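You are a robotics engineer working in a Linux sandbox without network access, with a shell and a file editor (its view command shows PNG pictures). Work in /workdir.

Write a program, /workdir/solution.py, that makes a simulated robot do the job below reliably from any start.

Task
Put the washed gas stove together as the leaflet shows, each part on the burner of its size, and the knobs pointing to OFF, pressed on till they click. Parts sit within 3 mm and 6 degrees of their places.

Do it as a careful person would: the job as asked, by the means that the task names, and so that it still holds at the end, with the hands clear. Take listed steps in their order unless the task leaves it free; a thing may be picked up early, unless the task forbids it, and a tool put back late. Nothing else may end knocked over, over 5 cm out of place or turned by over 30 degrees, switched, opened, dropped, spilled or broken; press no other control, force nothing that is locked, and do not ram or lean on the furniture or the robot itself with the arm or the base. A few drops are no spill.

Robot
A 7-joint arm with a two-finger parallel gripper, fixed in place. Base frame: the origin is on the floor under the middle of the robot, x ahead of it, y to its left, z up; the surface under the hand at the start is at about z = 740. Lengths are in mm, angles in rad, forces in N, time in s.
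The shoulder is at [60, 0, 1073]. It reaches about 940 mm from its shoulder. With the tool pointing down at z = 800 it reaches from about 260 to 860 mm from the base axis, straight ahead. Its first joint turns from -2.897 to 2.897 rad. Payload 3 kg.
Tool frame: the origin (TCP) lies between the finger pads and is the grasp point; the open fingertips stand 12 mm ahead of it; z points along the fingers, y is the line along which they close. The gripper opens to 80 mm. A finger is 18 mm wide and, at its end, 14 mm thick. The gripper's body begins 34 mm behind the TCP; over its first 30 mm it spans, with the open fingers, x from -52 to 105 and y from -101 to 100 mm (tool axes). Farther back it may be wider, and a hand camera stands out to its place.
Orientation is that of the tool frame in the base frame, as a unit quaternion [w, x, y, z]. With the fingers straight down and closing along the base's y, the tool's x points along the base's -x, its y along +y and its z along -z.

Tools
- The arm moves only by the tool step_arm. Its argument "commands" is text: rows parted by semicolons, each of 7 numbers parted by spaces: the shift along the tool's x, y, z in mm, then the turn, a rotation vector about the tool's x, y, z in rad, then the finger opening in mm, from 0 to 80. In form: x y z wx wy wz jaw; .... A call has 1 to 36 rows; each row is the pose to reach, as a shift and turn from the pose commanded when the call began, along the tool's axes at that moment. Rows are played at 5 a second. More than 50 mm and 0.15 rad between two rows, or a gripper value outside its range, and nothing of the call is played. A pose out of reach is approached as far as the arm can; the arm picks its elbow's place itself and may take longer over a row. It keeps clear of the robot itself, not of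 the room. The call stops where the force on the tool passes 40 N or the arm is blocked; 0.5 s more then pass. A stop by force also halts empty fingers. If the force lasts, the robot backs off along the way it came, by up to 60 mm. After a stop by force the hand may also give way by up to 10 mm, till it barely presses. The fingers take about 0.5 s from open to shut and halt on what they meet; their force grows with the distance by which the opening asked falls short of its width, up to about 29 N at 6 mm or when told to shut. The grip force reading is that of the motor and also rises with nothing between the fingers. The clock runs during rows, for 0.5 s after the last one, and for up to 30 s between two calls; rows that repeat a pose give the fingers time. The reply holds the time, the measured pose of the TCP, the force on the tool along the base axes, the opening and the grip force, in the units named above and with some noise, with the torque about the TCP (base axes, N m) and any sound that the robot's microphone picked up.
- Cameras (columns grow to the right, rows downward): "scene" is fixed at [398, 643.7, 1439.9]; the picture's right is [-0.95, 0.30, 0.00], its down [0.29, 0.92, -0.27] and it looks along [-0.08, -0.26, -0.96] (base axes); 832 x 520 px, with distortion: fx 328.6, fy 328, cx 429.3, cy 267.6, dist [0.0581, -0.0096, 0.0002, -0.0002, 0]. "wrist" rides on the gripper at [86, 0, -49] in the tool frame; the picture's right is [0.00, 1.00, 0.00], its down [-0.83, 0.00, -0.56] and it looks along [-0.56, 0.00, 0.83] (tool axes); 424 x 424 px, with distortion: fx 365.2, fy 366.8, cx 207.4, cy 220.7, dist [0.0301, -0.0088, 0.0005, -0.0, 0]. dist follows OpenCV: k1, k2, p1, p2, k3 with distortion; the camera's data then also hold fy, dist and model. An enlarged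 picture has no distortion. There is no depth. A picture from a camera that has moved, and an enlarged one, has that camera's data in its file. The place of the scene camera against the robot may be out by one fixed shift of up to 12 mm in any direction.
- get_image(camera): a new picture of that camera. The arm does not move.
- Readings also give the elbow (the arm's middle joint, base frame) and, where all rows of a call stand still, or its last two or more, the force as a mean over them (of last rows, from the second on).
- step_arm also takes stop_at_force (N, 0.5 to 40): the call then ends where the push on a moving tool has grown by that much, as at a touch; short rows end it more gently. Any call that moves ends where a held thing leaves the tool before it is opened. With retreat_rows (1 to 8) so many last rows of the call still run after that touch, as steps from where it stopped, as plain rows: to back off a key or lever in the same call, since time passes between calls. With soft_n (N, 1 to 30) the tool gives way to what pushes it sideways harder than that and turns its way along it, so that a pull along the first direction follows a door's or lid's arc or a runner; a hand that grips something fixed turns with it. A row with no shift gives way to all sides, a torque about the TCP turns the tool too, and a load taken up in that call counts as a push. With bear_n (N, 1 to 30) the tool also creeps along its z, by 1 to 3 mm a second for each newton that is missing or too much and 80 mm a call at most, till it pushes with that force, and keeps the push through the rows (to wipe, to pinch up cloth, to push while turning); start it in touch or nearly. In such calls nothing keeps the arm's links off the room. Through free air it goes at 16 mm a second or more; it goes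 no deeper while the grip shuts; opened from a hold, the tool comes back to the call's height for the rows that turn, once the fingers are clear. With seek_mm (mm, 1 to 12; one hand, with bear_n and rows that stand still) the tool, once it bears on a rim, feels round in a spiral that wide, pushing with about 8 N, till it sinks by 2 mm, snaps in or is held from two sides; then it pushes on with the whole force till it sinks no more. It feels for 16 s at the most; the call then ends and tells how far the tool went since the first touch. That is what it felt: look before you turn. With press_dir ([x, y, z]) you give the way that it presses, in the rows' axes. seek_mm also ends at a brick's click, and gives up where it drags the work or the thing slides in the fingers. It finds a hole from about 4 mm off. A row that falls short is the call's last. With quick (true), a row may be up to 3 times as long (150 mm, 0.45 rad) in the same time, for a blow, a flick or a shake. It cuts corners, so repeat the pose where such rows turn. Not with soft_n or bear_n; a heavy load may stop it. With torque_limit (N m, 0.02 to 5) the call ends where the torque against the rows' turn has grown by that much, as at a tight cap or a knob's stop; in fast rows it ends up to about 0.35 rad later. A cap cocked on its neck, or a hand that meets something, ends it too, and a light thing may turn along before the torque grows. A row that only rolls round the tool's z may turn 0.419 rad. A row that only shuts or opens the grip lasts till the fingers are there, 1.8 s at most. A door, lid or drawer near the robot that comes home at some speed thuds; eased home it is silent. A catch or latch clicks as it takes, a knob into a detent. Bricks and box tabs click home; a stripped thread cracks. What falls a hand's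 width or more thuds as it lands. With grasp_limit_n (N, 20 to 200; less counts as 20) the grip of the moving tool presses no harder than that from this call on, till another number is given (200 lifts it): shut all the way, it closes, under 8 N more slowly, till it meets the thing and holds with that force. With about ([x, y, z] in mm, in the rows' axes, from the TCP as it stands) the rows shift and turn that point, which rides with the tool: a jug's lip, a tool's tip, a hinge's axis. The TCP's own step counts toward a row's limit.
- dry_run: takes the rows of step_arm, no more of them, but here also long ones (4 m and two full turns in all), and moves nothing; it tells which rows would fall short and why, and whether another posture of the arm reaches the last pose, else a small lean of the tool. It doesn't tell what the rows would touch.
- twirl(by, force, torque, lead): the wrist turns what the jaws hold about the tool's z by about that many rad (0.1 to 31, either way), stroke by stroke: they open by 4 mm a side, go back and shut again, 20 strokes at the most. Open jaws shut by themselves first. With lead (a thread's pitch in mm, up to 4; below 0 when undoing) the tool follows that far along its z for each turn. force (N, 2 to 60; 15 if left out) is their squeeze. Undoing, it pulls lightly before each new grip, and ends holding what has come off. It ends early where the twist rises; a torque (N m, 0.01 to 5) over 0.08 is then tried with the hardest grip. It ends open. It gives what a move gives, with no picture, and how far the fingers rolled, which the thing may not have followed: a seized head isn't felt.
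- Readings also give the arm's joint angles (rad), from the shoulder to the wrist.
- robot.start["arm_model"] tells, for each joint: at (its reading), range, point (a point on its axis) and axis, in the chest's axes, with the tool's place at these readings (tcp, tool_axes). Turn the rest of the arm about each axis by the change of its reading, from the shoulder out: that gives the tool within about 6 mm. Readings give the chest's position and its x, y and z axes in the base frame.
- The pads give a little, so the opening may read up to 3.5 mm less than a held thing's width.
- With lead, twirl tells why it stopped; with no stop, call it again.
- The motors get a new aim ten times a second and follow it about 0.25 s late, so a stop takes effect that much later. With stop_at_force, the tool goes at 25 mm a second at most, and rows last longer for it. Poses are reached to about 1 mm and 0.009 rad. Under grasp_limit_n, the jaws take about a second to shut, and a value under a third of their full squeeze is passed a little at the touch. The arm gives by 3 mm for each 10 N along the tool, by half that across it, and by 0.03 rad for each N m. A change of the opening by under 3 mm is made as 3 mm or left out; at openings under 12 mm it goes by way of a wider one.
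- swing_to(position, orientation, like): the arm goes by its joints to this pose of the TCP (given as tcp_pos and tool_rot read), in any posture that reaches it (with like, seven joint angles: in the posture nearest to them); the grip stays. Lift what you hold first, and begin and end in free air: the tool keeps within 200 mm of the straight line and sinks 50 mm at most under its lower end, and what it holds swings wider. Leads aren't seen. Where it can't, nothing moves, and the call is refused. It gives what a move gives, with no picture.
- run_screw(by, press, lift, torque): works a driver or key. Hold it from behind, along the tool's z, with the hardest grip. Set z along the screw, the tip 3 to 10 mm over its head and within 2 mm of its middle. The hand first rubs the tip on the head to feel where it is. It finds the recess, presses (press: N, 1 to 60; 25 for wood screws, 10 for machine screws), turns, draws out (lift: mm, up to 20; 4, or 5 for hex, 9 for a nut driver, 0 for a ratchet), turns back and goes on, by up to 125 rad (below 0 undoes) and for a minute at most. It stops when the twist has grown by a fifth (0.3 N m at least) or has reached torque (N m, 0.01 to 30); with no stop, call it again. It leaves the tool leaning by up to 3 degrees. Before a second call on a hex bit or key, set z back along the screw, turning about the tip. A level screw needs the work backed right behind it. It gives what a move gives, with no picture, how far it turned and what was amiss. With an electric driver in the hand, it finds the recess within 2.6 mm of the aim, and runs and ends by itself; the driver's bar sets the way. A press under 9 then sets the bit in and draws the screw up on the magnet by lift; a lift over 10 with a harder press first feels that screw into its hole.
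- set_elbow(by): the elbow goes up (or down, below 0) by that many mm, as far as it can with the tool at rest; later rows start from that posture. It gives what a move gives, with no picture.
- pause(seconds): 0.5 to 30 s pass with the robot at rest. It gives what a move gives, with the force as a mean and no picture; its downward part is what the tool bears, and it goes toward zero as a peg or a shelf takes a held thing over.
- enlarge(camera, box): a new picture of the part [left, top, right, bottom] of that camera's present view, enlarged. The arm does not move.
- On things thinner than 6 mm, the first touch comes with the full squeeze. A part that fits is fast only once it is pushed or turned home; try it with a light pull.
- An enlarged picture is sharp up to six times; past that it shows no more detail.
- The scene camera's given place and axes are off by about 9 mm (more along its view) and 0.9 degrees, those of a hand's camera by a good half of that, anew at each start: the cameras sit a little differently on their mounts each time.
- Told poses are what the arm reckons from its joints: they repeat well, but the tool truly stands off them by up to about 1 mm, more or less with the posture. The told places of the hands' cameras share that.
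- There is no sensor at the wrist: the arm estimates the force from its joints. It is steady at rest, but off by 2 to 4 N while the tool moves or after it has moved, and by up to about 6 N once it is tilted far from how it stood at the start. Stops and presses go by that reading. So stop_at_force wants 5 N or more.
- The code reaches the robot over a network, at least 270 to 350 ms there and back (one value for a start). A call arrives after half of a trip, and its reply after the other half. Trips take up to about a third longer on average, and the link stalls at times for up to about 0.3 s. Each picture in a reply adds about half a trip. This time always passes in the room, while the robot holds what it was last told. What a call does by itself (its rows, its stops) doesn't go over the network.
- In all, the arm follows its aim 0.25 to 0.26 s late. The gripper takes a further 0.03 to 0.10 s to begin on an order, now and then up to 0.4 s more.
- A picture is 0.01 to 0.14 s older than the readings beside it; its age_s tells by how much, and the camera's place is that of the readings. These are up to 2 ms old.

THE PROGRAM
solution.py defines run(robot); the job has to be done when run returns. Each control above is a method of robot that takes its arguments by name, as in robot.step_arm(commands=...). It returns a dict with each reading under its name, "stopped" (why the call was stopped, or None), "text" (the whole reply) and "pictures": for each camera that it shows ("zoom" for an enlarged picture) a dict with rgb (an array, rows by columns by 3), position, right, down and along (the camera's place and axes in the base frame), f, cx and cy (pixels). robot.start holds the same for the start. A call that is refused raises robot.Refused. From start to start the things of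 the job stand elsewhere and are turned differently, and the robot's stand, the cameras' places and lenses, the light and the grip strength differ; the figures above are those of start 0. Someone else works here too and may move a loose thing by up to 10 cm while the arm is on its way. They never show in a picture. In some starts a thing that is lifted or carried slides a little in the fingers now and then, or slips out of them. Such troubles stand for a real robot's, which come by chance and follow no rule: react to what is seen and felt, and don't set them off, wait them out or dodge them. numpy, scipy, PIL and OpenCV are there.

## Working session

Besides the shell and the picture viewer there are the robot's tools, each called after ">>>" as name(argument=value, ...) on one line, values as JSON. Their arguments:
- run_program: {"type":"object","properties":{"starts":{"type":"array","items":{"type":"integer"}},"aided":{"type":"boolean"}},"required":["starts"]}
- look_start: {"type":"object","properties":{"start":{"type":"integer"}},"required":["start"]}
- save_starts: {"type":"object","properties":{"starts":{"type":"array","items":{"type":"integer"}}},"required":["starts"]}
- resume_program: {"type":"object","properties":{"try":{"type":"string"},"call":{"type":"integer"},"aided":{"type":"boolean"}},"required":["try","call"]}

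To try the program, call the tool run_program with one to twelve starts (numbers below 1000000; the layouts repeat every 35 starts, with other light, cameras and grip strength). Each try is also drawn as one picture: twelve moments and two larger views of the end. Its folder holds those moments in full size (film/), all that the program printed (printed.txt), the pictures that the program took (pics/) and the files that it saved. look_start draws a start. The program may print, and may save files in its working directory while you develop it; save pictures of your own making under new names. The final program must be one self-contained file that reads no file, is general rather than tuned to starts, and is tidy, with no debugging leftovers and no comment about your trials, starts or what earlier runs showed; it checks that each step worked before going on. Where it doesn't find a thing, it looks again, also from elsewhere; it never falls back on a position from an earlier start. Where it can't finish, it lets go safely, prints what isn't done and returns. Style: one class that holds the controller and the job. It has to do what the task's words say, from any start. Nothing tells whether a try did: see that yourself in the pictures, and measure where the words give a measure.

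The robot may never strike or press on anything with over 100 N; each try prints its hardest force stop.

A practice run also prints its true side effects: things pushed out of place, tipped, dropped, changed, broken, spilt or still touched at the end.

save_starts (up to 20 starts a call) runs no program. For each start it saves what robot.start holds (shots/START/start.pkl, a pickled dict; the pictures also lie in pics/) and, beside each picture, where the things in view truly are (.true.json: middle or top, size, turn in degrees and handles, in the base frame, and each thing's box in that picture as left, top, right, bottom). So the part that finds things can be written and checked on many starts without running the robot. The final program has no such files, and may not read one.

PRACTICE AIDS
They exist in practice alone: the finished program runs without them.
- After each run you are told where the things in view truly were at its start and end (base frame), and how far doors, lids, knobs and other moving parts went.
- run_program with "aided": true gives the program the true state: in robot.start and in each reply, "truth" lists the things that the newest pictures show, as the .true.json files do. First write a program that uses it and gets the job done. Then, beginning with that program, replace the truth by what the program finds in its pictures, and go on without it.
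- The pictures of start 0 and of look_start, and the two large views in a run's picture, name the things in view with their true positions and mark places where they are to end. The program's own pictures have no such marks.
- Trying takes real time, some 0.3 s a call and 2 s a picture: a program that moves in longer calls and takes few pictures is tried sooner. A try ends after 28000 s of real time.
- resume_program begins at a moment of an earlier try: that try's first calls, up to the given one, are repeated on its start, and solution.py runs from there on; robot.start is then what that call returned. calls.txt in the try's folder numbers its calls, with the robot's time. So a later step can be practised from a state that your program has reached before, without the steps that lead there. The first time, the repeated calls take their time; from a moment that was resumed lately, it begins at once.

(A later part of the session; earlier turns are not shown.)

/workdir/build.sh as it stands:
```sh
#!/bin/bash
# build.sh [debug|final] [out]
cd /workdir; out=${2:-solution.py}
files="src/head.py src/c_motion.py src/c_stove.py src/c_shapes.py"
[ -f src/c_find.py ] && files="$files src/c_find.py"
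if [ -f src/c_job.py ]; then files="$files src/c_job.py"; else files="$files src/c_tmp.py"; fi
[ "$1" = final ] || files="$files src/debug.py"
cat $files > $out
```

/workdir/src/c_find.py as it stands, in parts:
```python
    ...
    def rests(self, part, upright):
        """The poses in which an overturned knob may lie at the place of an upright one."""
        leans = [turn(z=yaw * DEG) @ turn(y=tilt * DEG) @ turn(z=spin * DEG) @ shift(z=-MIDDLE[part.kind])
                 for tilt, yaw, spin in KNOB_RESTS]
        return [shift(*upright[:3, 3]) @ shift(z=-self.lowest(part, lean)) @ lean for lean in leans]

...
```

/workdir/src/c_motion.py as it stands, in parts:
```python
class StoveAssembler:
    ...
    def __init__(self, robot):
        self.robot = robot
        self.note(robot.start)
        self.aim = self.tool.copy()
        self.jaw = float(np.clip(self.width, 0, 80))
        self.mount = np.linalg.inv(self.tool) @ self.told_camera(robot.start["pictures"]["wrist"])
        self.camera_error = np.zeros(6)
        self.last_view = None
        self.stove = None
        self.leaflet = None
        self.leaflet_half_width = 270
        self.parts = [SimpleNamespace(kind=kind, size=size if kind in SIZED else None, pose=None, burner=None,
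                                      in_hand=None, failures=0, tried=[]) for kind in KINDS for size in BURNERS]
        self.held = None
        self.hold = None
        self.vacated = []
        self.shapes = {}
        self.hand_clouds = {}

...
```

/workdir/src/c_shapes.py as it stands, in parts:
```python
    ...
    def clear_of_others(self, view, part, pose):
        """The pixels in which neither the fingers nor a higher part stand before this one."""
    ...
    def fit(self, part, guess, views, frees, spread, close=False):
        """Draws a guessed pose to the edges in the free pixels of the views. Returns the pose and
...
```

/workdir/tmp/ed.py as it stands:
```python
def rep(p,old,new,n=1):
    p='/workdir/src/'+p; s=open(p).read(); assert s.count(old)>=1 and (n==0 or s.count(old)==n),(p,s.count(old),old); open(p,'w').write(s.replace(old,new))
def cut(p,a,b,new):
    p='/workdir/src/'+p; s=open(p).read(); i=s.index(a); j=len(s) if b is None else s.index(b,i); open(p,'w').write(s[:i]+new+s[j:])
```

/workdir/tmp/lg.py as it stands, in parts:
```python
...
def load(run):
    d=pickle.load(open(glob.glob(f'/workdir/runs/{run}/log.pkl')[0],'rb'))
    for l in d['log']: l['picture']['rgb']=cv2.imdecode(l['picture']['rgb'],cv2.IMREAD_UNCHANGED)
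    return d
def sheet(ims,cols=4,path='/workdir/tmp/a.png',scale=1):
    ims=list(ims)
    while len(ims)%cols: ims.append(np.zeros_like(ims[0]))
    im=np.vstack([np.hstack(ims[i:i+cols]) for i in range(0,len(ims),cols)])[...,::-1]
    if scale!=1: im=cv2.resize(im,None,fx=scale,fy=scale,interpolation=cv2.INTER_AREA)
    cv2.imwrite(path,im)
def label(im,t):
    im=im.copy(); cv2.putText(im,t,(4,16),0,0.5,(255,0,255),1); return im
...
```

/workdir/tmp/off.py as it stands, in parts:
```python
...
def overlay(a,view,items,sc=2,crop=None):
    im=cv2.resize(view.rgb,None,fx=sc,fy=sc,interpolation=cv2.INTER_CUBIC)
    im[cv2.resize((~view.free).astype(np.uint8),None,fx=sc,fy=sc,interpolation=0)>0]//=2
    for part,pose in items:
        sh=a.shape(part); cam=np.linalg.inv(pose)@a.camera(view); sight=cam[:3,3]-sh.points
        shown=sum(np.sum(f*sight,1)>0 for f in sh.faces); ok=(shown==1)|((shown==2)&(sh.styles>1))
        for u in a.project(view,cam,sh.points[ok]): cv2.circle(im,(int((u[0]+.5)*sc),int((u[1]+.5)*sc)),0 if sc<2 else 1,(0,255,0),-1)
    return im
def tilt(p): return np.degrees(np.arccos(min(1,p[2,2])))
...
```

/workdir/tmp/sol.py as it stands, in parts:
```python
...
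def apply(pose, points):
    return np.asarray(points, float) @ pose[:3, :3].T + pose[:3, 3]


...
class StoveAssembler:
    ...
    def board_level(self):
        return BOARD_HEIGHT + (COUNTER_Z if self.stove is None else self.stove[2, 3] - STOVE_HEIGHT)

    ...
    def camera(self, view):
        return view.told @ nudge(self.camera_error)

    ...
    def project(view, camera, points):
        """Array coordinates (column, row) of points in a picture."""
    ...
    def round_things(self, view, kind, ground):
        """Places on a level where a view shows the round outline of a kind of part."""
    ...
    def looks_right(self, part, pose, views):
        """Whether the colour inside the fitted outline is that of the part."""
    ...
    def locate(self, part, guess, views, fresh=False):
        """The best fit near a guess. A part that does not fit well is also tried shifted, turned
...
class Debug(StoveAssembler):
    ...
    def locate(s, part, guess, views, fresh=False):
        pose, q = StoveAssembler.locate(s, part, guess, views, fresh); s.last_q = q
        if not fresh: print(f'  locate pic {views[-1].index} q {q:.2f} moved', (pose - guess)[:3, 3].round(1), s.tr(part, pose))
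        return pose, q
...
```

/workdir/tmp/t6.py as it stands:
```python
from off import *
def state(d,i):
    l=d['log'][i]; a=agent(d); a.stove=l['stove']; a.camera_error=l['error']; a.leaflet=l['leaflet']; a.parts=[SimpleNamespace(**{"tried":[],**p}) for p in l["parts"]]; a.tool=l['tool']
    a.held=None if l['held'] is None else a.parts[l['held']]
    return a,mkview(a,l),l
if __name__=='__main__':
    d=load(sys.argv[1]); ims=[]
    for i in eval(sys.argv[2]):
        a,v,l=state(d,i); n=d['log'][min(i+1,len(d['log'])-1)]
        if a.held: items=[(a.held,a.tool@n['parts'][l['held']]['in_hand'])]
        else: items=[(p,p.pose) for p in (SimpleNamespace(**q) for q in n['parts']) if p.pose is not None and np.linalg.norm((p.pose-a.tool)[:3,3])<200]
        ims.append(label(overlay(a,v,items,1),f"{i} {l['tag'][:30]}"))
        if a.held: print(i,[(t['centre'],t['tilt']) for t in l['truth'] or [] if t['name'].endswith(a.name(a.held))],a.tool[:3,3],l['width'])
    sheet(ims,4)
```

>>> run_program(starts=[37,38,42], aided=true)

```text
start 37: the program ran to its end; ended at 96 s after 50 calls; force stops 0; side effects: none; picture: runs/027_start37/film.png
truly, at the start (base frame, mm): gas stove middle [417.0, 318.0, 782.0], turned -45.0 degrees; large drip dish middle [839.0, -19.0, 754.0], turned -45.0 degrees; large burner crown middle [223.0, 689.0, 758.0], turned -45.0 degrees; large burner cap middle [732.0, 46.0, 755.0], turned -45.0 degrees; pan support middle [-21.0, 629.0, 775.0], turned -45.0 degrees; small drip dish middle [730.0, -129.0, 754.0], turned -45.0 degrees; small burner crown middle [33.0, 485.0, 758.0], turned -126.0 degrees; small burner cap middle [721.0, 156.0, 755.0], turned -45.0 degrees; pan support middle [156.0, 573.0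, 775.0], turned -30.0 degrees; medium drip dish middle [612.0, -18.0, 754.0], turned -45.0 degrees; medium burner crown middle [93.0, 454.0, 758.0], turned -45.0 degrees; medium burner cap middle [658.0, 106.0, 755.0], turned -45.0 degrees; pan support middle [99.0, 750.0, 775.0], turned -15.0 degrees; stove knob middle [279.0, 626.0, 761.0], turned -45.0 degrees; stove knob middle [797.0, 94.0, 761.0], turned -68.0 degrees; stove knob middle [843.0, 185.0, 760.0], turned -104.0 degrees
truly, at the end (base frame, mm): gas stove middle [417.0, 318.0, 782.0], turned -45.0 degrees; large drip dish middle [839.0, -19.0, 754.0], turned -45.0 degrees; large burner crown middle [223.0, 689.0, 758.0], turned -45.0 degrees; large burner cap middle [732.0, 46.0, 755.0], turned -45.0 degrees; pan support middle [-21.0, 629.0, 775.0], turned -45.0 degrees; small drip dish middle [730.0, -129.0, 754.0], turned -45.0 degrees; small burner crown middle [33.0, 485.0, 758.0], turned -126.0 degrees; small burner cap middle [721.0, 156.0, 755.0], turned -45.0 degrees; pan support middle [156.0, 573.0, 775.0], turned -30.0 degrees; medium drip dish middle [612.0, -18.0, 754.0], turned -45.0 degrees; medium burner crown middle [93.0, 454.0, 758.0], turned -45.0 degrees; medium burner cap middle [658.0, 106.0, 755.0], turned -45.0 degrees; pan support middle [99.0, 750.0, 775.0], turned -15.0 degrees; stove knob middle [279.0, 626.0, 761.0], turned -45.0 degrees; stove knob middle [797.0, 94.0, 761.0], turned -68.0 degrees; stove knob middle [843.0, 185.0, 760.0], turned -104.0 degrees

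              ~~~~~~~~~~~~~~~~~~~~~^^^^^^^^^^^^^^^^^^^^^^^^^^^^^^
  File "solution.py", line 835, in locate
    if part.kind == "knob" and part.kind in self.strayed and best[1] < 0.8:
                                            ^^^^^^^^^^^^
AttributeError: 'Debug' object has no attribute 'strayed'
  
calls 50 pics 25 sim 95.3 cpu 22

start 38: the program ran to its end; ended at 99 s after 51 calls; force stops 0; side effects: none; picture: runs/027_start38/film.png
truly, at the start (base frame, mm): gas stove middle [413.0, 308.0, 782.0], turned -44.0 degrees; large drip dish middle [839.0, -19.0, 754.0], turned -45.0 degrees; large burner crown middle [225.0, 690.0, 758.0], turned -45.0 degrees; large burner cap middle [732.0, 46.0, 755.0], turned -45.0 degrees; pan support middle [-19.0, 629.0, 775.0], turned -45.0 degrees; small drip dish middle [728.0, -144.0, 754.0], turned -62.0 degrees; small burner crown middle [5.0, 479.0, 754.0], turned -8.0 degrees; small burner cap middle [721.0, 156.0, 755.0], turned -45.0 degrees; pan support middle [158.0, 573.0, 775.0], turned -30.0 degrees; medium drip dish middle [612.0, -18.0, 754.0], turned -45.0 degrees; medium burner crown middle [97.0, 454.0, 758.0], turned -45.0 degrees; medium burner cap middle [658.0, 106.0, 755.0], turned -45.0 degrees; pan support middle [101.0, 750.0, 775.0], turned -15.0 degrees; stove knob middle [282.0, 627.0, 761.0], turned -45.0 degrees; stove knob middle [863.0, 144.0, 761.0], turned -7.0 degrees; stove knob middle [788.0, 192.0, 761.0], turned -125.0 degrees
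truly, at the end (base frame, mm): gas stove middle [413.0, 308.0, 782.0], turned -44.0 degrees; large drip dish middle [839.0, -19.0, 754.0], turned -45.0 degrees; large burner crown middle [225.0, 690.0, 758.0], turned -45.0 degrees; large burner cap middle [732.0, 46.0, 755.0], turned -45.0 degrees; pan support middle [-19.0, 629.0, 775.0], turned -45.0 degrees; small drip dish middle [728.0, -144.0, 754.0], turned -62.0 degrees; small burner crown middle [5.0, 479.0, 754.0], turned -8.0 degrees; small burner cap middle [721.0, 156.0, 755.0], turned -45.0 degrees; pan support middle [158.0, 573.0, 775.0], turned -30.0 degrees; medium drip dish middle [612.0, -18.0, 754.0], turned -45.0 degrees; medium burner crown middle [97.0, 454.0, 758.0], turned -45.0 degrees; medium burner cap middle [658.0, 106.0, 755.0], turned -45.0 degrees; pan support middle [101.0, 750.0, 775.0], turned -15.0 degrees; stove knob middle [282.0, 627.0, 761.0], turned -45.0 degrees; stove knob middle [863.0, 144.0, 761.0], turned -7.0 degrees; stove knob middle [788.0, 192.0, 761.0], turned -125.0 degrees

              ~~~~~~~~~~~~~~~~~~~~~^^^^^^^^^^^^^^^^^^^^^^^^^^^^^^
  File "solution.py", line 835, in locate
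    if part.kind == "knob" and part.kind in self.strayed and best[1] < 0.8:
                                            ^^^^^^^^^^^^
AttributeError: 'Debug' object has no attribute 'strayed'
  
calls 51 pics 25 sim 97.8 cpu 22

start 42: the program ran to its end; ended at 94 s after 50 calls; force stops 0; side effects: none; picture: runs/027_start42/film.png
truly, at the start (base frame, mm): gas stove middle [470.0, -70.0, 782.0], turned -90.0 degrees; large drip dish middle [530.0, -607.0, 754.0], turned -90.0 degrees; large burner crown middle [595.0, 330.0, 758.0], turned -90.0 degrees; large burner cap middle [500.0, -485.0, 755.0], turned -90.0 degrees; pan support middle [380.0, 460.0, 775.0], turned -90.0 degrees; small drip dish middle [348.0, -612.0, 754.0], turned -124.0 degrees; small burner crown middle [335.0, 340.0, 758.0], turned -90.0 degrees; small burner cap middle [570.0, -400.0, 755.0], turned -90.0 degrees; pan support middle [465.0, 295.0, 775.0], turned -75.0 degrees; medium drip dish middle [370.0, -445.0, 754.0], turned -90.0 degrees; medium burner crown middle [337.0, 255.0, 758.0], turned -90.0 degrees; medium burner cap middle [490.0, -390.0, 755.0], turned -90.0 degrees; pan support middle [550.0, 460.0, 775.0], turned -60.0 degrees; stove knob middle [615.0, 234.0, 761.0], turned 161.0 degrees; stove knob middle [678.0, -503.0, 759.0], turned 142.0 degrees; stove knob middle [653.0, -370.0, 761.0], turned 32.0 degrees
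truly, at the end (base frame, mm): gas stove middle [470.0, -70.0, 782.0], turned -90.0 degrees; large drip dish middle [530.0, -607.0, 754.0], turned -90.0 degrees; large burner crown middle [595.0, 330.0, 758.0], turned -90.0 degrees; large burner cap middle [500.0, -485.0, 755.0], turned -90.0 degrees; pan support middle [380.0, 460.0, 775.0], turned -90.0 degrees; small drip dish middle [348.0, -612.0, 754.0], turned -124.0 degrees; small burner crown middle [335.0, 340.0, 758.0], turned -90.0 degrees; small burner cap middle [570.0, -400.0, 755.0], turned -90.0 degrees; pan support middle [465.0, 295.0, 775.0], turned -75.0 degrees; medium drip dish middle [370.0, -445.0, 754.0], turned -90.0 degrees; medium burner crown middle [337.0, 255.0, 758.0], turned -90.0 degrees; medium burner cap middle [490.0, -390.0, 755.0], turned -90.0 degrees; pan support middle [550.0, 460.0, 775.0], turned -60.0 degrees; stove knob middle [615.0, 234.0, 761.0], turned 161.0 degrees; stove knob middle [678.0, -503.0, 759.0], turned 142.0 degrees; stove knob middle [653.0, -370.0, 761.0], turned 32.0 degrees

              ~~~~~~~~~~~~~~~~~~~~~^^^^^^^^^^^^^^^^^^^^^^^^^^^^^^
  File "solution.py", line 835, in locate
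    if part.kind == "knob" and part.kind in self.strayed and best[1] < 0.8:
                                            ^^^^^^^^^^^^
AttributeError: 'Debug' object has no attribute 'strayed'
  
calls 50 pics 23 sim 93.0 cpu 21
```

```bash
cd /workdir && for d in runs/027*; do echo $d; cut -c1-130 $d/diag.txt | grep -v "^  still\|^  locate\|Not done\|untwist\|calibrated\|leaflet" | uniq | grep -v "load pic.*tilt 0\.[0-9]/0" | tail -32; done
```

```text
runs/027_start37
Traceback (most recent call last):
  File "solution.py", line 1446, in run
    try: d.run()
         ~~~~~^^
  File "solution.py", line 1330, in run
    step()
    ~~~~^^
  File "solution.py", line 1482, in assemble
    s.find_stove(); s.calibrate(); s.survey()
                                   ~~~~~~~~^^
  File "solution.py", line 1388, in survey
    StoveAssembler.survey(s)
    ~~~~~~~~~~~~~~~~~~~~~^^^
  File "solution.py", line 885, in survey
    self.identify(views)
    ~~~~~~~~~~~~~^^^^^^^
  File "solution.py", line 866, in identify
    probe.pose, probe.quality = self.locate(probe, place.pose, views, fresh=True)
                                ~~~~~~~~~~~^^^^^^^^^^^^^^^^^^^^^^^^^^^^^^^^^^^^^^
  File "solution.py", line 1408, in locate
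    pose, q = StoveAssembler.locate(s, part, guess, views, fresh); s.last_q = q
              ~~~~~~~~~~~~~~~~~~~~~^^^^^^^^^^^^^^^^^^^^^^^^^^^^^^
  File "solution.py", line 835, in locate
    if part.kind == "knob" and part.kind in self.strayed and best[1] < 0.8:
                                            ^^^^^^^^^^^^
AttributeError: 'Debug' object has no attribute 'strayed'

runs/027_start38
Traceback (most recent call last):
  File "solution.py", line 1446, in run
    try: d.run()
         ~~~~~^^
  File "solution.py", line 1330, in run
    step()
    ~~~~^^
  File "solution.py", line 1482, in assemble
    s.find_stove(); s.calibrate(); s.survey()
                                   ~~~~~~~~^^
  File "solution.py", line 1388, in survey
    StoveAssembler.survey(s)
    ~~~~~~~~~~~~~~~~~~~~~^^^
  File "solution.py", line 885, in survey
    self.identify(views)
    ~~~~~~~~~~~~~^^^^^^^
  File "solution.py", line 866, in identify
    probe.pose, probe.quality = self.locate(probe, place.pose, views, fresh=True)
                                ~~~~~~~~~~~^^^^^^^^^^^^^^^^^^^^^^^^^^^^^^^^^^^^^^
  File "solution.py", line 1408, in locate
    pose, q = StoveAssembler.locate(s, part, guess, views, fresh); s.last_q = q
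              ~~~~~~~~~~~~~~~~~~~~~^^^^^^^^^^^^^^^^^^^^^^^^^^^^^^
  File "solution.py", line 835, in locate
    if part.kind == "knob" and part.kind in self.strayed and best[1] < 0.8:
                                            ^^^^^^^^^^^^
AttributeError: 'Debug' object has no attribute 'strayed'

runs/027_start42
Traceback (most recent call last):
  File "solution.py", line 1446, in run
    try: d.run()
         ~~~~~^^
  File "solution.py", line 1330, in run
    step()
    ~~~~^^
  File "solution.py", line 1482, in assemble
    s.find_stove(); s.calibrate(); s.survey()
                                   ~~~~~~~~^^
  File "solution.py", line 1388, in survey
    StoveAssembler.survey(s)
    ~~~~~~~~~~~~~~~~~~~~~^^^
  File "solution.py", line 885, in survey
    self.identify(views)
    ~~~~~~~~~~~~~^^^^^^^
  File "solution.py", line 866, in identify
    probe.pose, probe.quality = self.locate(probe, place.pose, views, fresh=True)
                                ~~~~~~~~~~~^^^^^^^^^^^^^^^^^^^^^^^^^^^^^^^^^^^^^^
  File "solution.py", line 1408, in locate
    pose, q = StoveAssembler.locate(s, part, guess, views, fresh); s.last_q = q
              ~~~~~~~~~~~~~~~~~~~~~^^^^^^^^^^^^^^^^^^^^^^^^^^^^^^
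  File "solution.py", line 835, in locate
    if part.kind == "knob" and part.kind in self.strayed and best[1] < 0.8:
                                            ^^^^^^^^^^^^
AttributeError: 'Debug' object has no attribute 'strayed'
```

```bash
cd /workdir/tmp && python - <<'E'
from ed import *
rep('c_motion.py', '''        self.vacated = []
''', '''        self.vacated = []
        self.strayed = set()
''')
E
cd /workdir && rm -rf runs/027* && ./build.sh debug && cat src/exp1.py >> solution.py && python -c "import solution" && grep -c strayed solution.py
```

```text
3
```

>>> run_program(starts=[37,38,42], aided=true)

```text
start 37: the program ran to its end; ended at 529 s after 172 calls; force stops 0; side effects: none; picture: runs/028_start37/film.png
truly, at the start (base frame, mm): gas stove middle [417.0, 318.0, 782.0], turned -45.0 degrees; large drip dish middle [839.0, -19.0, 754.0], turned -45.0 degrees; large burner crown middle [223.0, 689.0, 758.0], turned -45.0 degrees; large burner cap middle [732.0, 46.0, 755.0], turned -45.0 degrees; pan support middle [-21.0, 629.0, 775.0], turned -45.0 degrees; small drip dish middle [730.0, -129.0, 754.0], turned -45.0 degrees; small burner crown middle [33.0, 485.0, 758.0], turned -126.0 degrees; small burner cap middle [721.0, 156.0, 755.0], turned -45.0 degrees; pan support middle [156.0, 573.0, 775.0], turned -30.0 degrees; medium drip dish middle [612.0, -18.0, 754.0], turned -45.0 degrees; medium burner crown middle [93.0, 454.0, 758.0], turned -45.0 degrees; medium burner cap middle [658.0, 106.0, 755.0], turned -45.0 degrees; pan support middle [99.0, 750.0, 775.0], turned -15.0 degrees; stove knob middle [279.0, 626.0, 761.0], turned -45.0 degrees; stove knob middle [797.0, 94.0, 761.0], turned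 -68.0 degrees; stove knob middle [843.0, 185.0, 760.0], turned -104.0 degrees
truly, at the end (base frame, mm): gas stove middle [417.0, 318.0, 782.0], turned -45.0 degrees; large drip dish middle [839.0, -19.0, 754.0], turned -45.0 degrees; large burner crown middle [223.0, 690.0, 758.0], turned -45.0 degrees; large burner cap middle [732.0, 46.0, 755.0], turned -45.0 degrees; pan support middle [-21.0, 629.0, 775.0], turned -45.0 degrees; small drip dish middle [730.0, -129.0, 754.0], turned -45.0 degrees; small burner crown middle [32.0, 485.0, 758.0], turned -126.0 degrees; small burner cap middle [721.0, 156.0, 755.0], turned -45.0 degrees; pan support middle [157.0, 573.0, 775.0], turned -29.0 degrees; medium drip dish middle [612.0, -18.0, 754.0], turned -45.0 degrees; medium burner crown middle [93.0, 454.0, 758.0], turned -45.0 degrees; medium burner cap middle [295.0, 318.0, 813.0], turned 41.0 degrees; pan support middle [99.0, 750.0, 775.0], turned -15.0 degrees; stove knob middle [415.0, 200.0, 824.0], turned 133.0 degrees; stove knob middle [797.0, 94.0, 761.0], turned -68.0 degrees; stove knob middle [843.0, 185.0, 760.0], turned -104.0 degrees
 Not done: large drip dish, small drip dish, medium drip dish, large burner crown, small burner crown, medium burner crown, large burner cap, small burner cap, medium burner cap, pan support, pan suppo medium cap [180], lookfor knob x7
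calls 172 pics 70 sim 529.0 cpu 186

start 38: the program ran to its end; ended at 367 s after 135 calls; force stops 0; side effects: none; picture: runs/028_start38/film.png
truly, at the start (base frame, mm): gas stove middle [413.0, 308.0, 782.0], turned -44.0 degrees; large drip dish middle [839.0, -19.0, 754.0], turned -45.0 degrees; large burner crown middle [225.0, 690.0, 758.0], turned -45.0 degrees; large burner cap middle [732.0, 46.0, 755.0], turned -45.0 degrees; pan support middle [-19.0, 629.0, 775.0], turned -45.0 degrees; small drip dish middle [728.0, -144.0, 754.0], turned -62.0 degrees; small burner crown middle [5.0, 479.0, 754.0], turned -8.0 degrees; small burner cap middle [721.0, 156.0, 755.0], turned -45.0 degrees; pan support middle [158.0, 573.0, 775.0], turned -30.0 degrees; medium drip dish middle [612.0, -18.0, 754.0], turned -45.0 degrees; medium burner crown middle [97.0, 454.0, 758.0], turned -45.0 degrees; medium burner cap middle [658.0, 106.0, 755.0], turned -45.0 degrees; pan support middle [101.0, 750.0, 775.0], turned -15.0 degrees; stove knob middle [282.0, 627.0, 761.0], turned -45.0 degrees; stove knob middle [863.0, 144.0, 761.0], turned -7.0 degrees; stove knob middle [788.0, 192.0, 761.0], turned -125.0 degrees
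truly, at the end (base frame, mm): gas stove middle [413.0, 308.0, 782.0], turned -44.0 degrees; large drip dish middle [839.0, -19.0, 754.0], turned -45.0 degrees; large burner crown middle [285.0, 299.0, 816.0], turned 118.0 degrees; large burner cap middle [732.0, 46.0, 755.0], turned -45.0 degrees; pan support middle [-19.0, 629.0, 775.0], turned -45.0 degrees; small drip dish middle [728.0, -144.0, 754.0], turned -62.0 degrees; small burner crown middle [5.0, 479.0, 754.0], turned -8.0 degrees; small burner cap middle [416.0, 189.0, 813.0], turned 39.0 degrees; pan support middle [158.0, 573.0, 775.0], turned -30.0 degrees; medium drip dish middle [612.0, -18.0, 754.0], turned -45.0 degrees; medium burner crown middle [97.0, 454.0, 758.0], turned -45.0 degrees; medium burner cap middle [658.0, 106.0, 755.0], turned -45.0 degrees; pan support middle [101.0, 750.0, 775.0], turned -15.0 degrees; stove knob middle [282.0, 627.0, 761.0], turned -45.0 degrees; stove knob middle [518.0, 88.0, 824.0], turned -43.0 degrees; stove knob middle [788.0, 193.0, 761.0], turned -125.0 degrees
 Not done: large drip dish, small drip dish, medium drip dish, large burner crown, small burner crown, medium burner crown, large burner cap, small burner cap, medium burner cap, pan support, pan suppo large crown [180], small cap [180], lookfor knob x1
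calls 135 pics 54 sim 367.1 cpu 63

start 42: the program ran to its end; ended at 428 s after 144 calls; force stops 0; side effects: none; picture: runs/028_start42/film.png
truly, at the start (base frame, mm): gas stove middle [470.0, -70.0, 782.0], turned -90.0 degrees; large drip dish middle [530.0, -607.0, 754.0], turned -90.0 degrees; large burner crown middle [595.0, 330.0, 758.0], turned -90.0 degrees; large burner cap middle [500.0, -485.0, 755.0], turned -90.0 degrees; pan support middle [380.0, 460.0, 775.0], turned -90.0 degrees; small drip dish middle [348.0, -612.0, 754.0], turned -124.0 degrees; small burner crown middle [335.0, 340.0, 758.0], turned -90.0 degrees; small burner cap middle [570.0, -400.0, 755.0], turned -90.0 degrees; pan support middle [465.0, 295.0, 775.0], turned -75.0 degrees; medium drip dish middle [370.0, -445.0, 754.0], turned -90.0 degrees; medium burner crown middle [337.0, 255.0, 758.0], turned -90.0 degrees; medium burner cap middle [490.0, -390.0, 755.0], turned -90.0 degrees; pan support middle [550.0, 460.0, 775.0], turned -60.0 degrees; stove knob middle [615.0, 234.0, 761.0], turned 161.0 degrees; stove knob middle [678.0, -503.0, 759.0], turned 142.0 degrees; stove knob middle [653.0, -370.0, 761.0], turned 32.0 degrees
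truly, at the end (base frame, mm): gas stove middle [470.0, -70.0, 782.0], turned -90.0 degrees; large drip dish middle [530.0, -607.0, 754.0], turned -90.0 degrees; large burner crown middle [595.0, 330.0, 758.0], turned -90.0 degrees; large burner cap middle [500.0, -485.0, 755.0], turned -90.0 degrees; pan support middle [380.0, 460.0, 775.0], turned -90.0 degrees; small drip dish middle [348.0, -612.0, 754.0], turned -124.0 degrees; small burner crown middle [371.0, 15.0, 816.0], turned 74.0 degrees; small burner cap middle [570.0, -400.0, 755.0], turned -90.0 degrees; pan support middle [465.0, 295.0, 775.0], turned -75.0 degrees; medium drip dish middle [370.0, -445.0, 754.0], turned -90.0 degrees; medium burner crown middle [337.0, 255.0, 758.0], turned -90.0 degrees; medium burner cap middle [374.0, -156.0, 813.0], turned -25.0 degrees; pan support middle [550.0, 460.0, 775.0], turned -60.0 degrees; stove knob middle [615.0, 234.0, 761.0], turned 161.0 degrees; stove knob middle [679.0, -503.0, 759.0], turned 142.0 degrees; stove knob middle [387.0, -293.0, 824.0], turned -84.0 degrees
 Not done: large drip dish, small drip dish, medium drip dish, large burner crown, small burner crown, medium burner crown, large burner cap, small burner cap, medium burner cap, pan support, pan suppo small crown [180], medium cap [180], lookfor knob x2
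calls 144 pics 57 sim 428.0 cpu 122
```

```bash
cd /workdir && for d in runs/02[78]*; do echo $d; cut -c1-120 $d/diag.txt | grep -v "^  still\|^  locate\|Not done\|untwist\|calibrated\|leaflet\|load pic.*True" | uniq | tail -24; done
```

```text
runs/028_start37
   F [2, 1, 1, 2] 34.3
  LOOKFOR knob pic 45
  found [ -81. -113.   23.] vs truth [-108.6  109.2   -3.9] tilt 136.3/88 dyaw -164.2
SPOIL knob
  fake plan 7.2 lean 13.0 11.0
  tilt 25 0.4005531480000002
  fake plan 7.2 lean 13.0 11.0
  LOOKFOR knob pic 47
  found [ -79. -277.  -35.] vs truth [-220.7   -3.5  -60.8] tilt 129.2/88 dyaw -132.5
  fake plan 10.2 lean 23.0 19.0
  LOOKFOR knob pic 50
  found [ -1. -13.  23.] vs truth [ 18.9 132.5  -4.1] tilt 135.9/88 dyaw -101.5
  fake plan 8.2 lean 0.0 19.0
  LOOKFOR knob pic 55
  found [ -2. -12.  23.] vs truth [ 19.  133.3  -4.2] tilt 136.1/88 dyaw -100.5
  fake plan 8.3 lean 1.0 19.0
  LOOKFOR knob pic 60
  found [ -69. -121.   24.] vs truth [-114.1  108.8   -3.8] tilt 136.3/88 dyaw -38.1
  fake plan 6.3 lean 13.0 11.0
  LOOKFOR knob pic 63
  found [ -77. -279.  -35.] vs truth [-220.8   -6.6  -61.2] tilt 128.4/88 dyaw -132.7
  fake plan 10.7 lean 23.0 19.0
  LOOKFOR knob pic 66
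  found [  1. -12.  23.] vs truth [ 17.6 134.5  -4.2] tilt 136.0/88 dyaw -76.5
runs/028_start38
SPOIL large burner crown
  fake plan 10.2 lean 28.0 52.0
  tilt 100 2.4366215690000033
  fake plan 10.2 lean 28.0 52.0
   F [2, 5, 4, 1] 60.5
  truth [([285.0, 299.0, 816.0], 180, 118.0)] pics 36
SPOIL small burner cap
  fake plan 10.3 lean 28.0 52.0
  tilt 100 1.3078420989999984
  fake plan 10.3 lean 28.0 52.0
   F [3, 4, 3, 2] 44.8
  truth [([416.0, 189.0, 813.0], 180, 39.0)] pics 47
SPOIL knob
  fake plan 15.6 lean 27.0 53.0
  tilt 100 2.6523771260000046
  fake plan 15.6 lean 27.0 53.0
  fake plan 19.5 lean 24.0 56.0
   F [2, 1, 1, 2] 34.6
  LOOKFOR knob pic 53
  found [ 230. -105.   -7.] vs truth [  7.5  -2.3 -12.5] tilt 27.4/88 dyaw 14.6
SPOIL knob
  tilt None 0.4821684630000007
runs/028_start42
  fake plan 4.8 lean 20.0 50.0
   F [4, 3, 1, 1] 41.2
  truth [([371.0, 15.0, 816.0], 180, 74.0)] pics 34
SPOIL medium burner cap
  fake plan 27.0 lean 27.0 53.0
  fake plan 4.5 lean 20.0 50.0
  tilt 110 12.666563976000006
  fake plan 4.5 lean 20.0 50.0
   F [2, 4, 4, 2] 54.5
  truth [([374.0, -156.0, 813.0], 180, -25.0)] pics 45
SPOIL knob
  fake plan 26.5 lean 24.0 56.0
  fake plan 13.6 lean 18.0 52.0
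  tilt 110 19.824830796
  fake plan 13.6 lean 18.0 52.0
   F [1, 1, 2, 2] 35.0
  LOOKFOR knob pic 50
  found [326.  64. -32.] vs truth [-119.2  107.5    3.5] tilt 176.9/22 dyaw 153.5
SPOIL knob
  fake plan 5.9 lean 30.0 24.0
  tilt 50 0.739596798000008
  fake plan 5.9 lean 30.0 24.0
  LOOKFOR knob pic 52
  found [316.  74. -40.] vs truth [-108.1  103.3    8.4] tilt 90.9/22 dyaw -94.7
```

```bash
cd /workdir/tmp && ../build.sh debug tmp/sol.py; cat > t31.py <<'E'
from t6 import *
ims=[]
for run,idx in (('028_start37',(45,47,48,50,52,53)),('028_start38',(53,)),('028_start42',(50,52,53))):
    d=load(run)
    for i in idx:
        a,v,l=state(d,i); p=SimpleNamespace(kind='knob',size=None)
        T=[t for t in l['truth'] if t['name'].endswith('knob') and t['tilt']>60]
        a.strayed={'knob'}; items=[]; out=[]
        for g in (a.board_level(),a.stove[2,3]):
            for q in a.round_things(v,'knob',g):
                if not a.looks_right(p,q.pose,[v]): continue
                pose,ql=a.locate(p,q.pose,[v],True); c=apply(pose,[0,0,13.5])
                e=min([np.linalg.norm(c-t['centre']) for t in T],default=999)
                if ql>0.6 or e<20: out.append((round(float(q.score),2),round(float(ql),2),round(tilt(pose)),round(e))); items.append((p,pose))
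        print(run,i,len(T),out)
        ims.append(label(overlay(a,v,items,1),str(i)))
sheet(ims,5,scale=.75)
E
OMP_NUM_THREADS=1 python t31.py
```

```text
028_start37 45 1 [(0.57, 0.6, 38, 15), (0.31, 0.67, 136, 154)]
028_start37 47 1 [(0.43, 0.58, 0, 17)]
028_start37 48 1 [(0.43, 0.82, 129, 229)]
028_start37 50 1 []
028_start37 52 1 []
028_start37 53 1 [(0.53, 0.75, 48, 11), (0.35, 0.83, 136, 134)]
028_start38 53 1 [(0.47, 0.97, 0, 296), (0.57, 0.61, 27, 15)]
028_start42 50 1 [(0.4, 0.69, 177, 210), (0.54, 0.53, 0, 12)]
028_start42 52 1 [(0.56, 0.89, 16, 364)]
028_start42 53 1 [(0.41, 0.88, 24, 364)]
```

View /workdir/tmp/a.png

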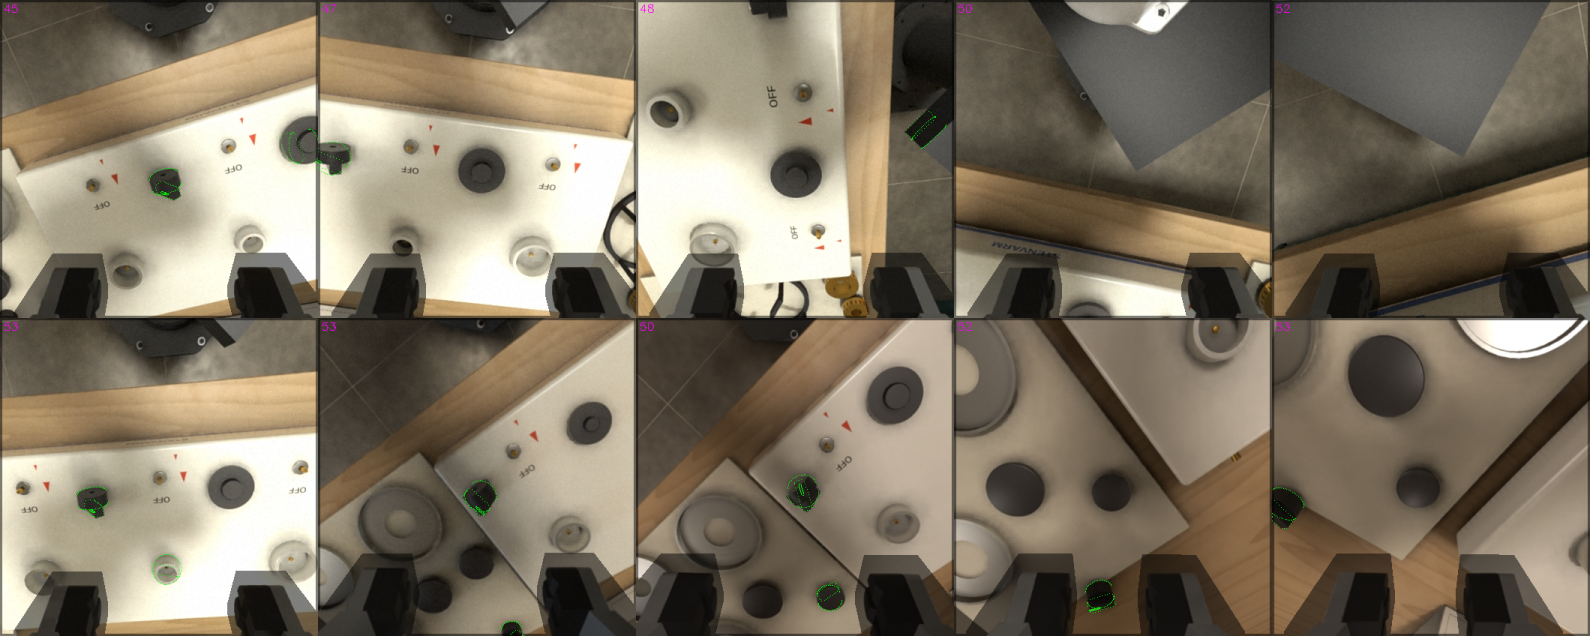

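```bash
cd /workdir/tmp && cat > t31.py <<'E'
from t6 import *
ims=[]
for run,idx in (('028_start37',(45,47,53,58,63,66)),('028_start38',(53,)),('028_start42',(50,)),('026_start0',(57,58,59,60)),('026_start31',(56,57,58,59))):
    d=load(run)
    for i in idx:
        a,v,l=state(d,i); p=SimpleNamespace(kind='knob',size=None)
        T=[t for t in l['truth'] if t['name'].endswith('knob') and t['tilt']>60]
        if not T: continue
        t=T[0]; a.strayed=set(); out=[]
        for q in a.round_things(v,'knob',a.stove[2,3]):
            if np.linalg.norm(q.pose[:2,3]-t['centre'][:2])>25: continue
            pose,ql=a.locate(p,q.pose,[v],True); fr=a.clear_of_others(v,p,q.pose)
            R=sorted((a.fit(p,r,[v],[v.free],(15,15,4,.25,.25,.3)) for r in a.rests(p,q.pose)),key=lambda f:-f[1])
            print(run,i,'place',(q.pose[:2,3]-t['centre'][:2]).round(),'up %.2f'%ql,(apply(pose,[0,0,13.5])-t['centre']).round(),'rest',[(round(float(r[1]),2),round(tilt(r[0]))) for r in R[:6:2]],(apply(R[0][0],[0,0,13.5])-t['centre']).round(1),(fr!=v.free).sum())
            u=a.project(v,a.camera(v),np.array(t['centre'])).astype(int).clip(45,378)
            ims.append(label(overlay(a,v,[(p,R[0][0])],3)[3*u[1]-135:3*u[1]+135,3*u[0]-135:3*u[0]+135],str(i)))
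sheet(ims,6,scale=.8)
E
OMP_NUM_THREADS=1 python t31.py
```

```text
028_start37 45 place [-0. -1.] up 0.60 [  6.   4. -14.] rest [(0.73, 89), (0.7, 87), (0.6, 90)] [ 0.4 -0.4  0.4] 0
028_start37 47 place [1. 1.] up 0.58 [ 12.  -2. -12.] rest [(0.76, 89), (0.71, 86), (0.69, 92)] [ 0.8 -0.4  0.4] 0
028_start37 53 place [ 0. -3.] up 0.75 [ 5.  1. -9.] rest [(0.81, 87), (0.79, 88), (0.67, 88)] [-0.1 -0.5  0.6] 0
028_start37 58 place [ 1. -2.] up 0.28 [ 3. -3. -4.] rest [(0.82, 88), (0.8, 88), (0.63, 89)] [ 0.1 -0.   0.6] 1525
028_start37 63 place [ 2. -2.] up 0.00 [ 2. -2. -4.] rest [(0.82, 88), (0.8, 87), (0.72, 88)] [ 0.1 -0.4  0.4] 2118
028_start38 53 place [ 2. -2.] up 0.61 [  8.  -2. -12.] rest [(0.71, 87), (0.71, 88), (0.65, 89)] [-0.3 -0.1  0.9] 0
028_start42 50 place [ 1. -4.] up 0.53 [  2.  -4. -11.] rest [(0.53, 88), (0.51, 133), (0.51, 91)] [ 2.  -2.9  1.9] 0
026_start0 57 place [-2. -5.] up 0.63 [ 4.  2. -5.] rest [(0.9, 89), (0.85, 88), (0.7, 90)] [ 0.   0.  -0.1] 0
026_start0 58 place [-1.  1.] up 0.52 [ -4.   3. -13.] rest [(0.88, 89), (0.72, 90), (0.69, 90)] [-0.3 -0.   0.2] 0
026_start0 59 place [3. 2.] up 0.34 [ 4. -3. -4.] rest [(0.62, 89), (0.56, 131), (0.44, 89)] [-0.1  0.3  0.2] 0
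026_start0 60 place [ 0. -1.] up 0.46 [-0.  1. -4.] rest [(0.68, 98), (0.67, 90), (0.66, 97)] [ 0.1 -0.2 -1.9] 0
026_start31 56 place [-4. -1.] up 0.59 [ 4. -1. -3.] rest [(0.92, 89), (0.72, 89), (0.72, 90)] [ 0.9 -0.1 -0.5] 0
026_start31 57 place [1. 2.] up 0.47 [-0.  4. -4.] rest [(0.93, 88), (0.84, 91), (0.7, 91)] [ 0.5 -0.   0.1] 0
026_start31 58 place [4. 2.] up 0.41 [ 0.  0. -8.] rest [(0.51, 135), (0.49, 135), (0.48, 85)] [-1.2  2.5 -4.6] 0
026_start31 59 place [0. 0.] up 0.41 [  2.   3. -12.] rest [(0.65, 88), (0.55, 97), (0.52, 90)] [-0.1 -0.4  0.3] 0
```

View /workdir/tmp/a.png

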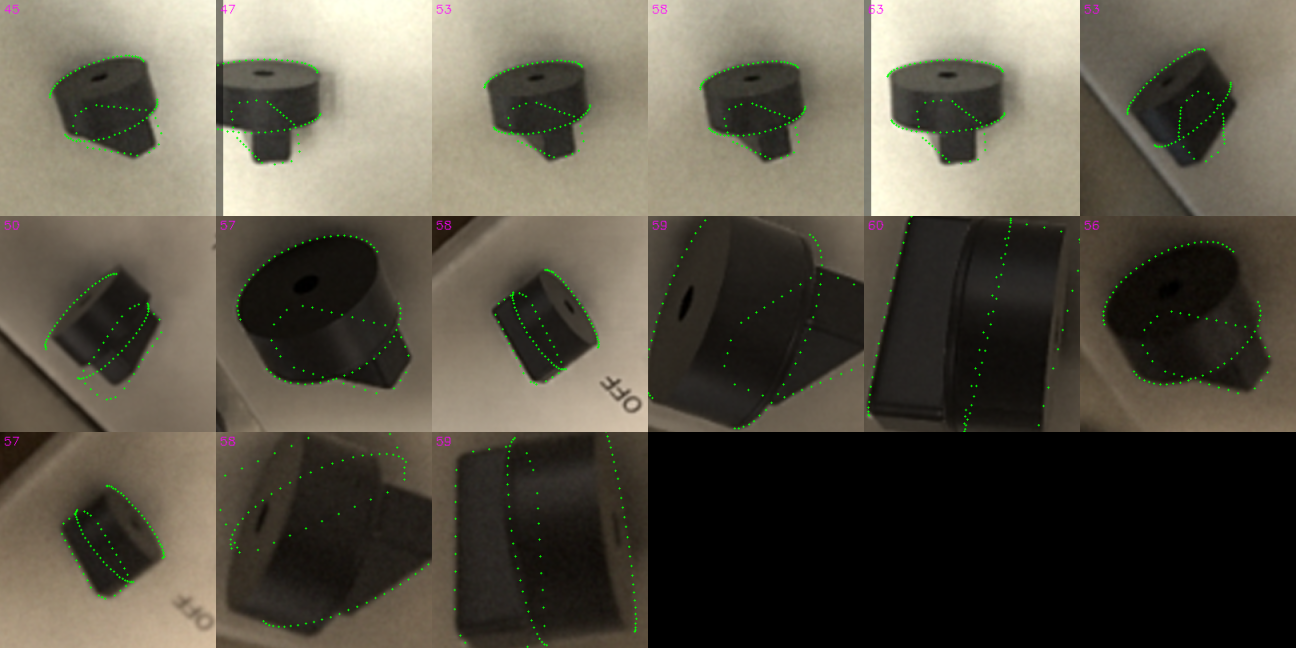

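```bash
cd /workdir && ls && ls src src_bak_c5 tmp && wc -l src/*.py tmp/final_v1.py && cat build.sh
```

```text
build.sh
pics
runs
shots
solution.py
src
src_bak_c3
src_bak_c5
start0
tmp
src:
c_find.py
c_job.py
c_motion.py
c_shapes.py
c_stove.py
c_tmp.py
debug.py
exp1.py
head.py

src_bak_c5:
c_find.py
c_job.py
c_motion.py
c_shapes.py
c_stove.py
c_tmp.py
debug.py
head.py

tmp:
a.png
b.png
cal.py
dg.py
e1.py
e2.py
e3.py
e4.py
e5.py
e6.py
ed.py
exp_base.py
final.py
final_v1.py
geo.py
geo2.py
geo3.py
geo4.py
lg.py
m0.png
m12.png
m18.png
m24.png
m30.png
m6.png
mont.py
o_new.txt
o_old.txt
off.py
ortho.py
q3.py
show.py
sol.py
sol0.py
sol_old.py
st.py
t1.py
t10.py
t11.py
t12.py
t13.py
t14.py
t15.py
t16.py
t17.py
t18.py
t2.py
t3.py
t30.py
t31.py
t4.py
t5.py
t6.py
t7.py
t8.py
t9.py
tab.py
tab2.py
tab3.py
w.py
xlib.py
   203 src/c_find.py
   435 src/c_job.py
   246 src/c_motion.py
   184 src/c_shapes.py
   180 src/c_stove.py
    14 src/c_tmp.py
   112 src/debug.py
    36 src/exp1.py
    92 src/head.py
  1284 tmp/final_v1.py
  2786 total
#!/bin/bash
# build.sh [debug|final] [out]
cd /workdir; out=${2:-solution.py}
files="src/head.py src/c_motion.py src/c_stove.py src/c_shapes.py"
[ -f src/c_find.py ] && files="$files src/c_find.py"
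if [ -f src/c_job.py ]; then files="$files src/c_job.py"; else files="$files src/c_tmp.py"; fi
[ "$1" = final ] || files="$files src/debug.py"
cat $files > $out
```

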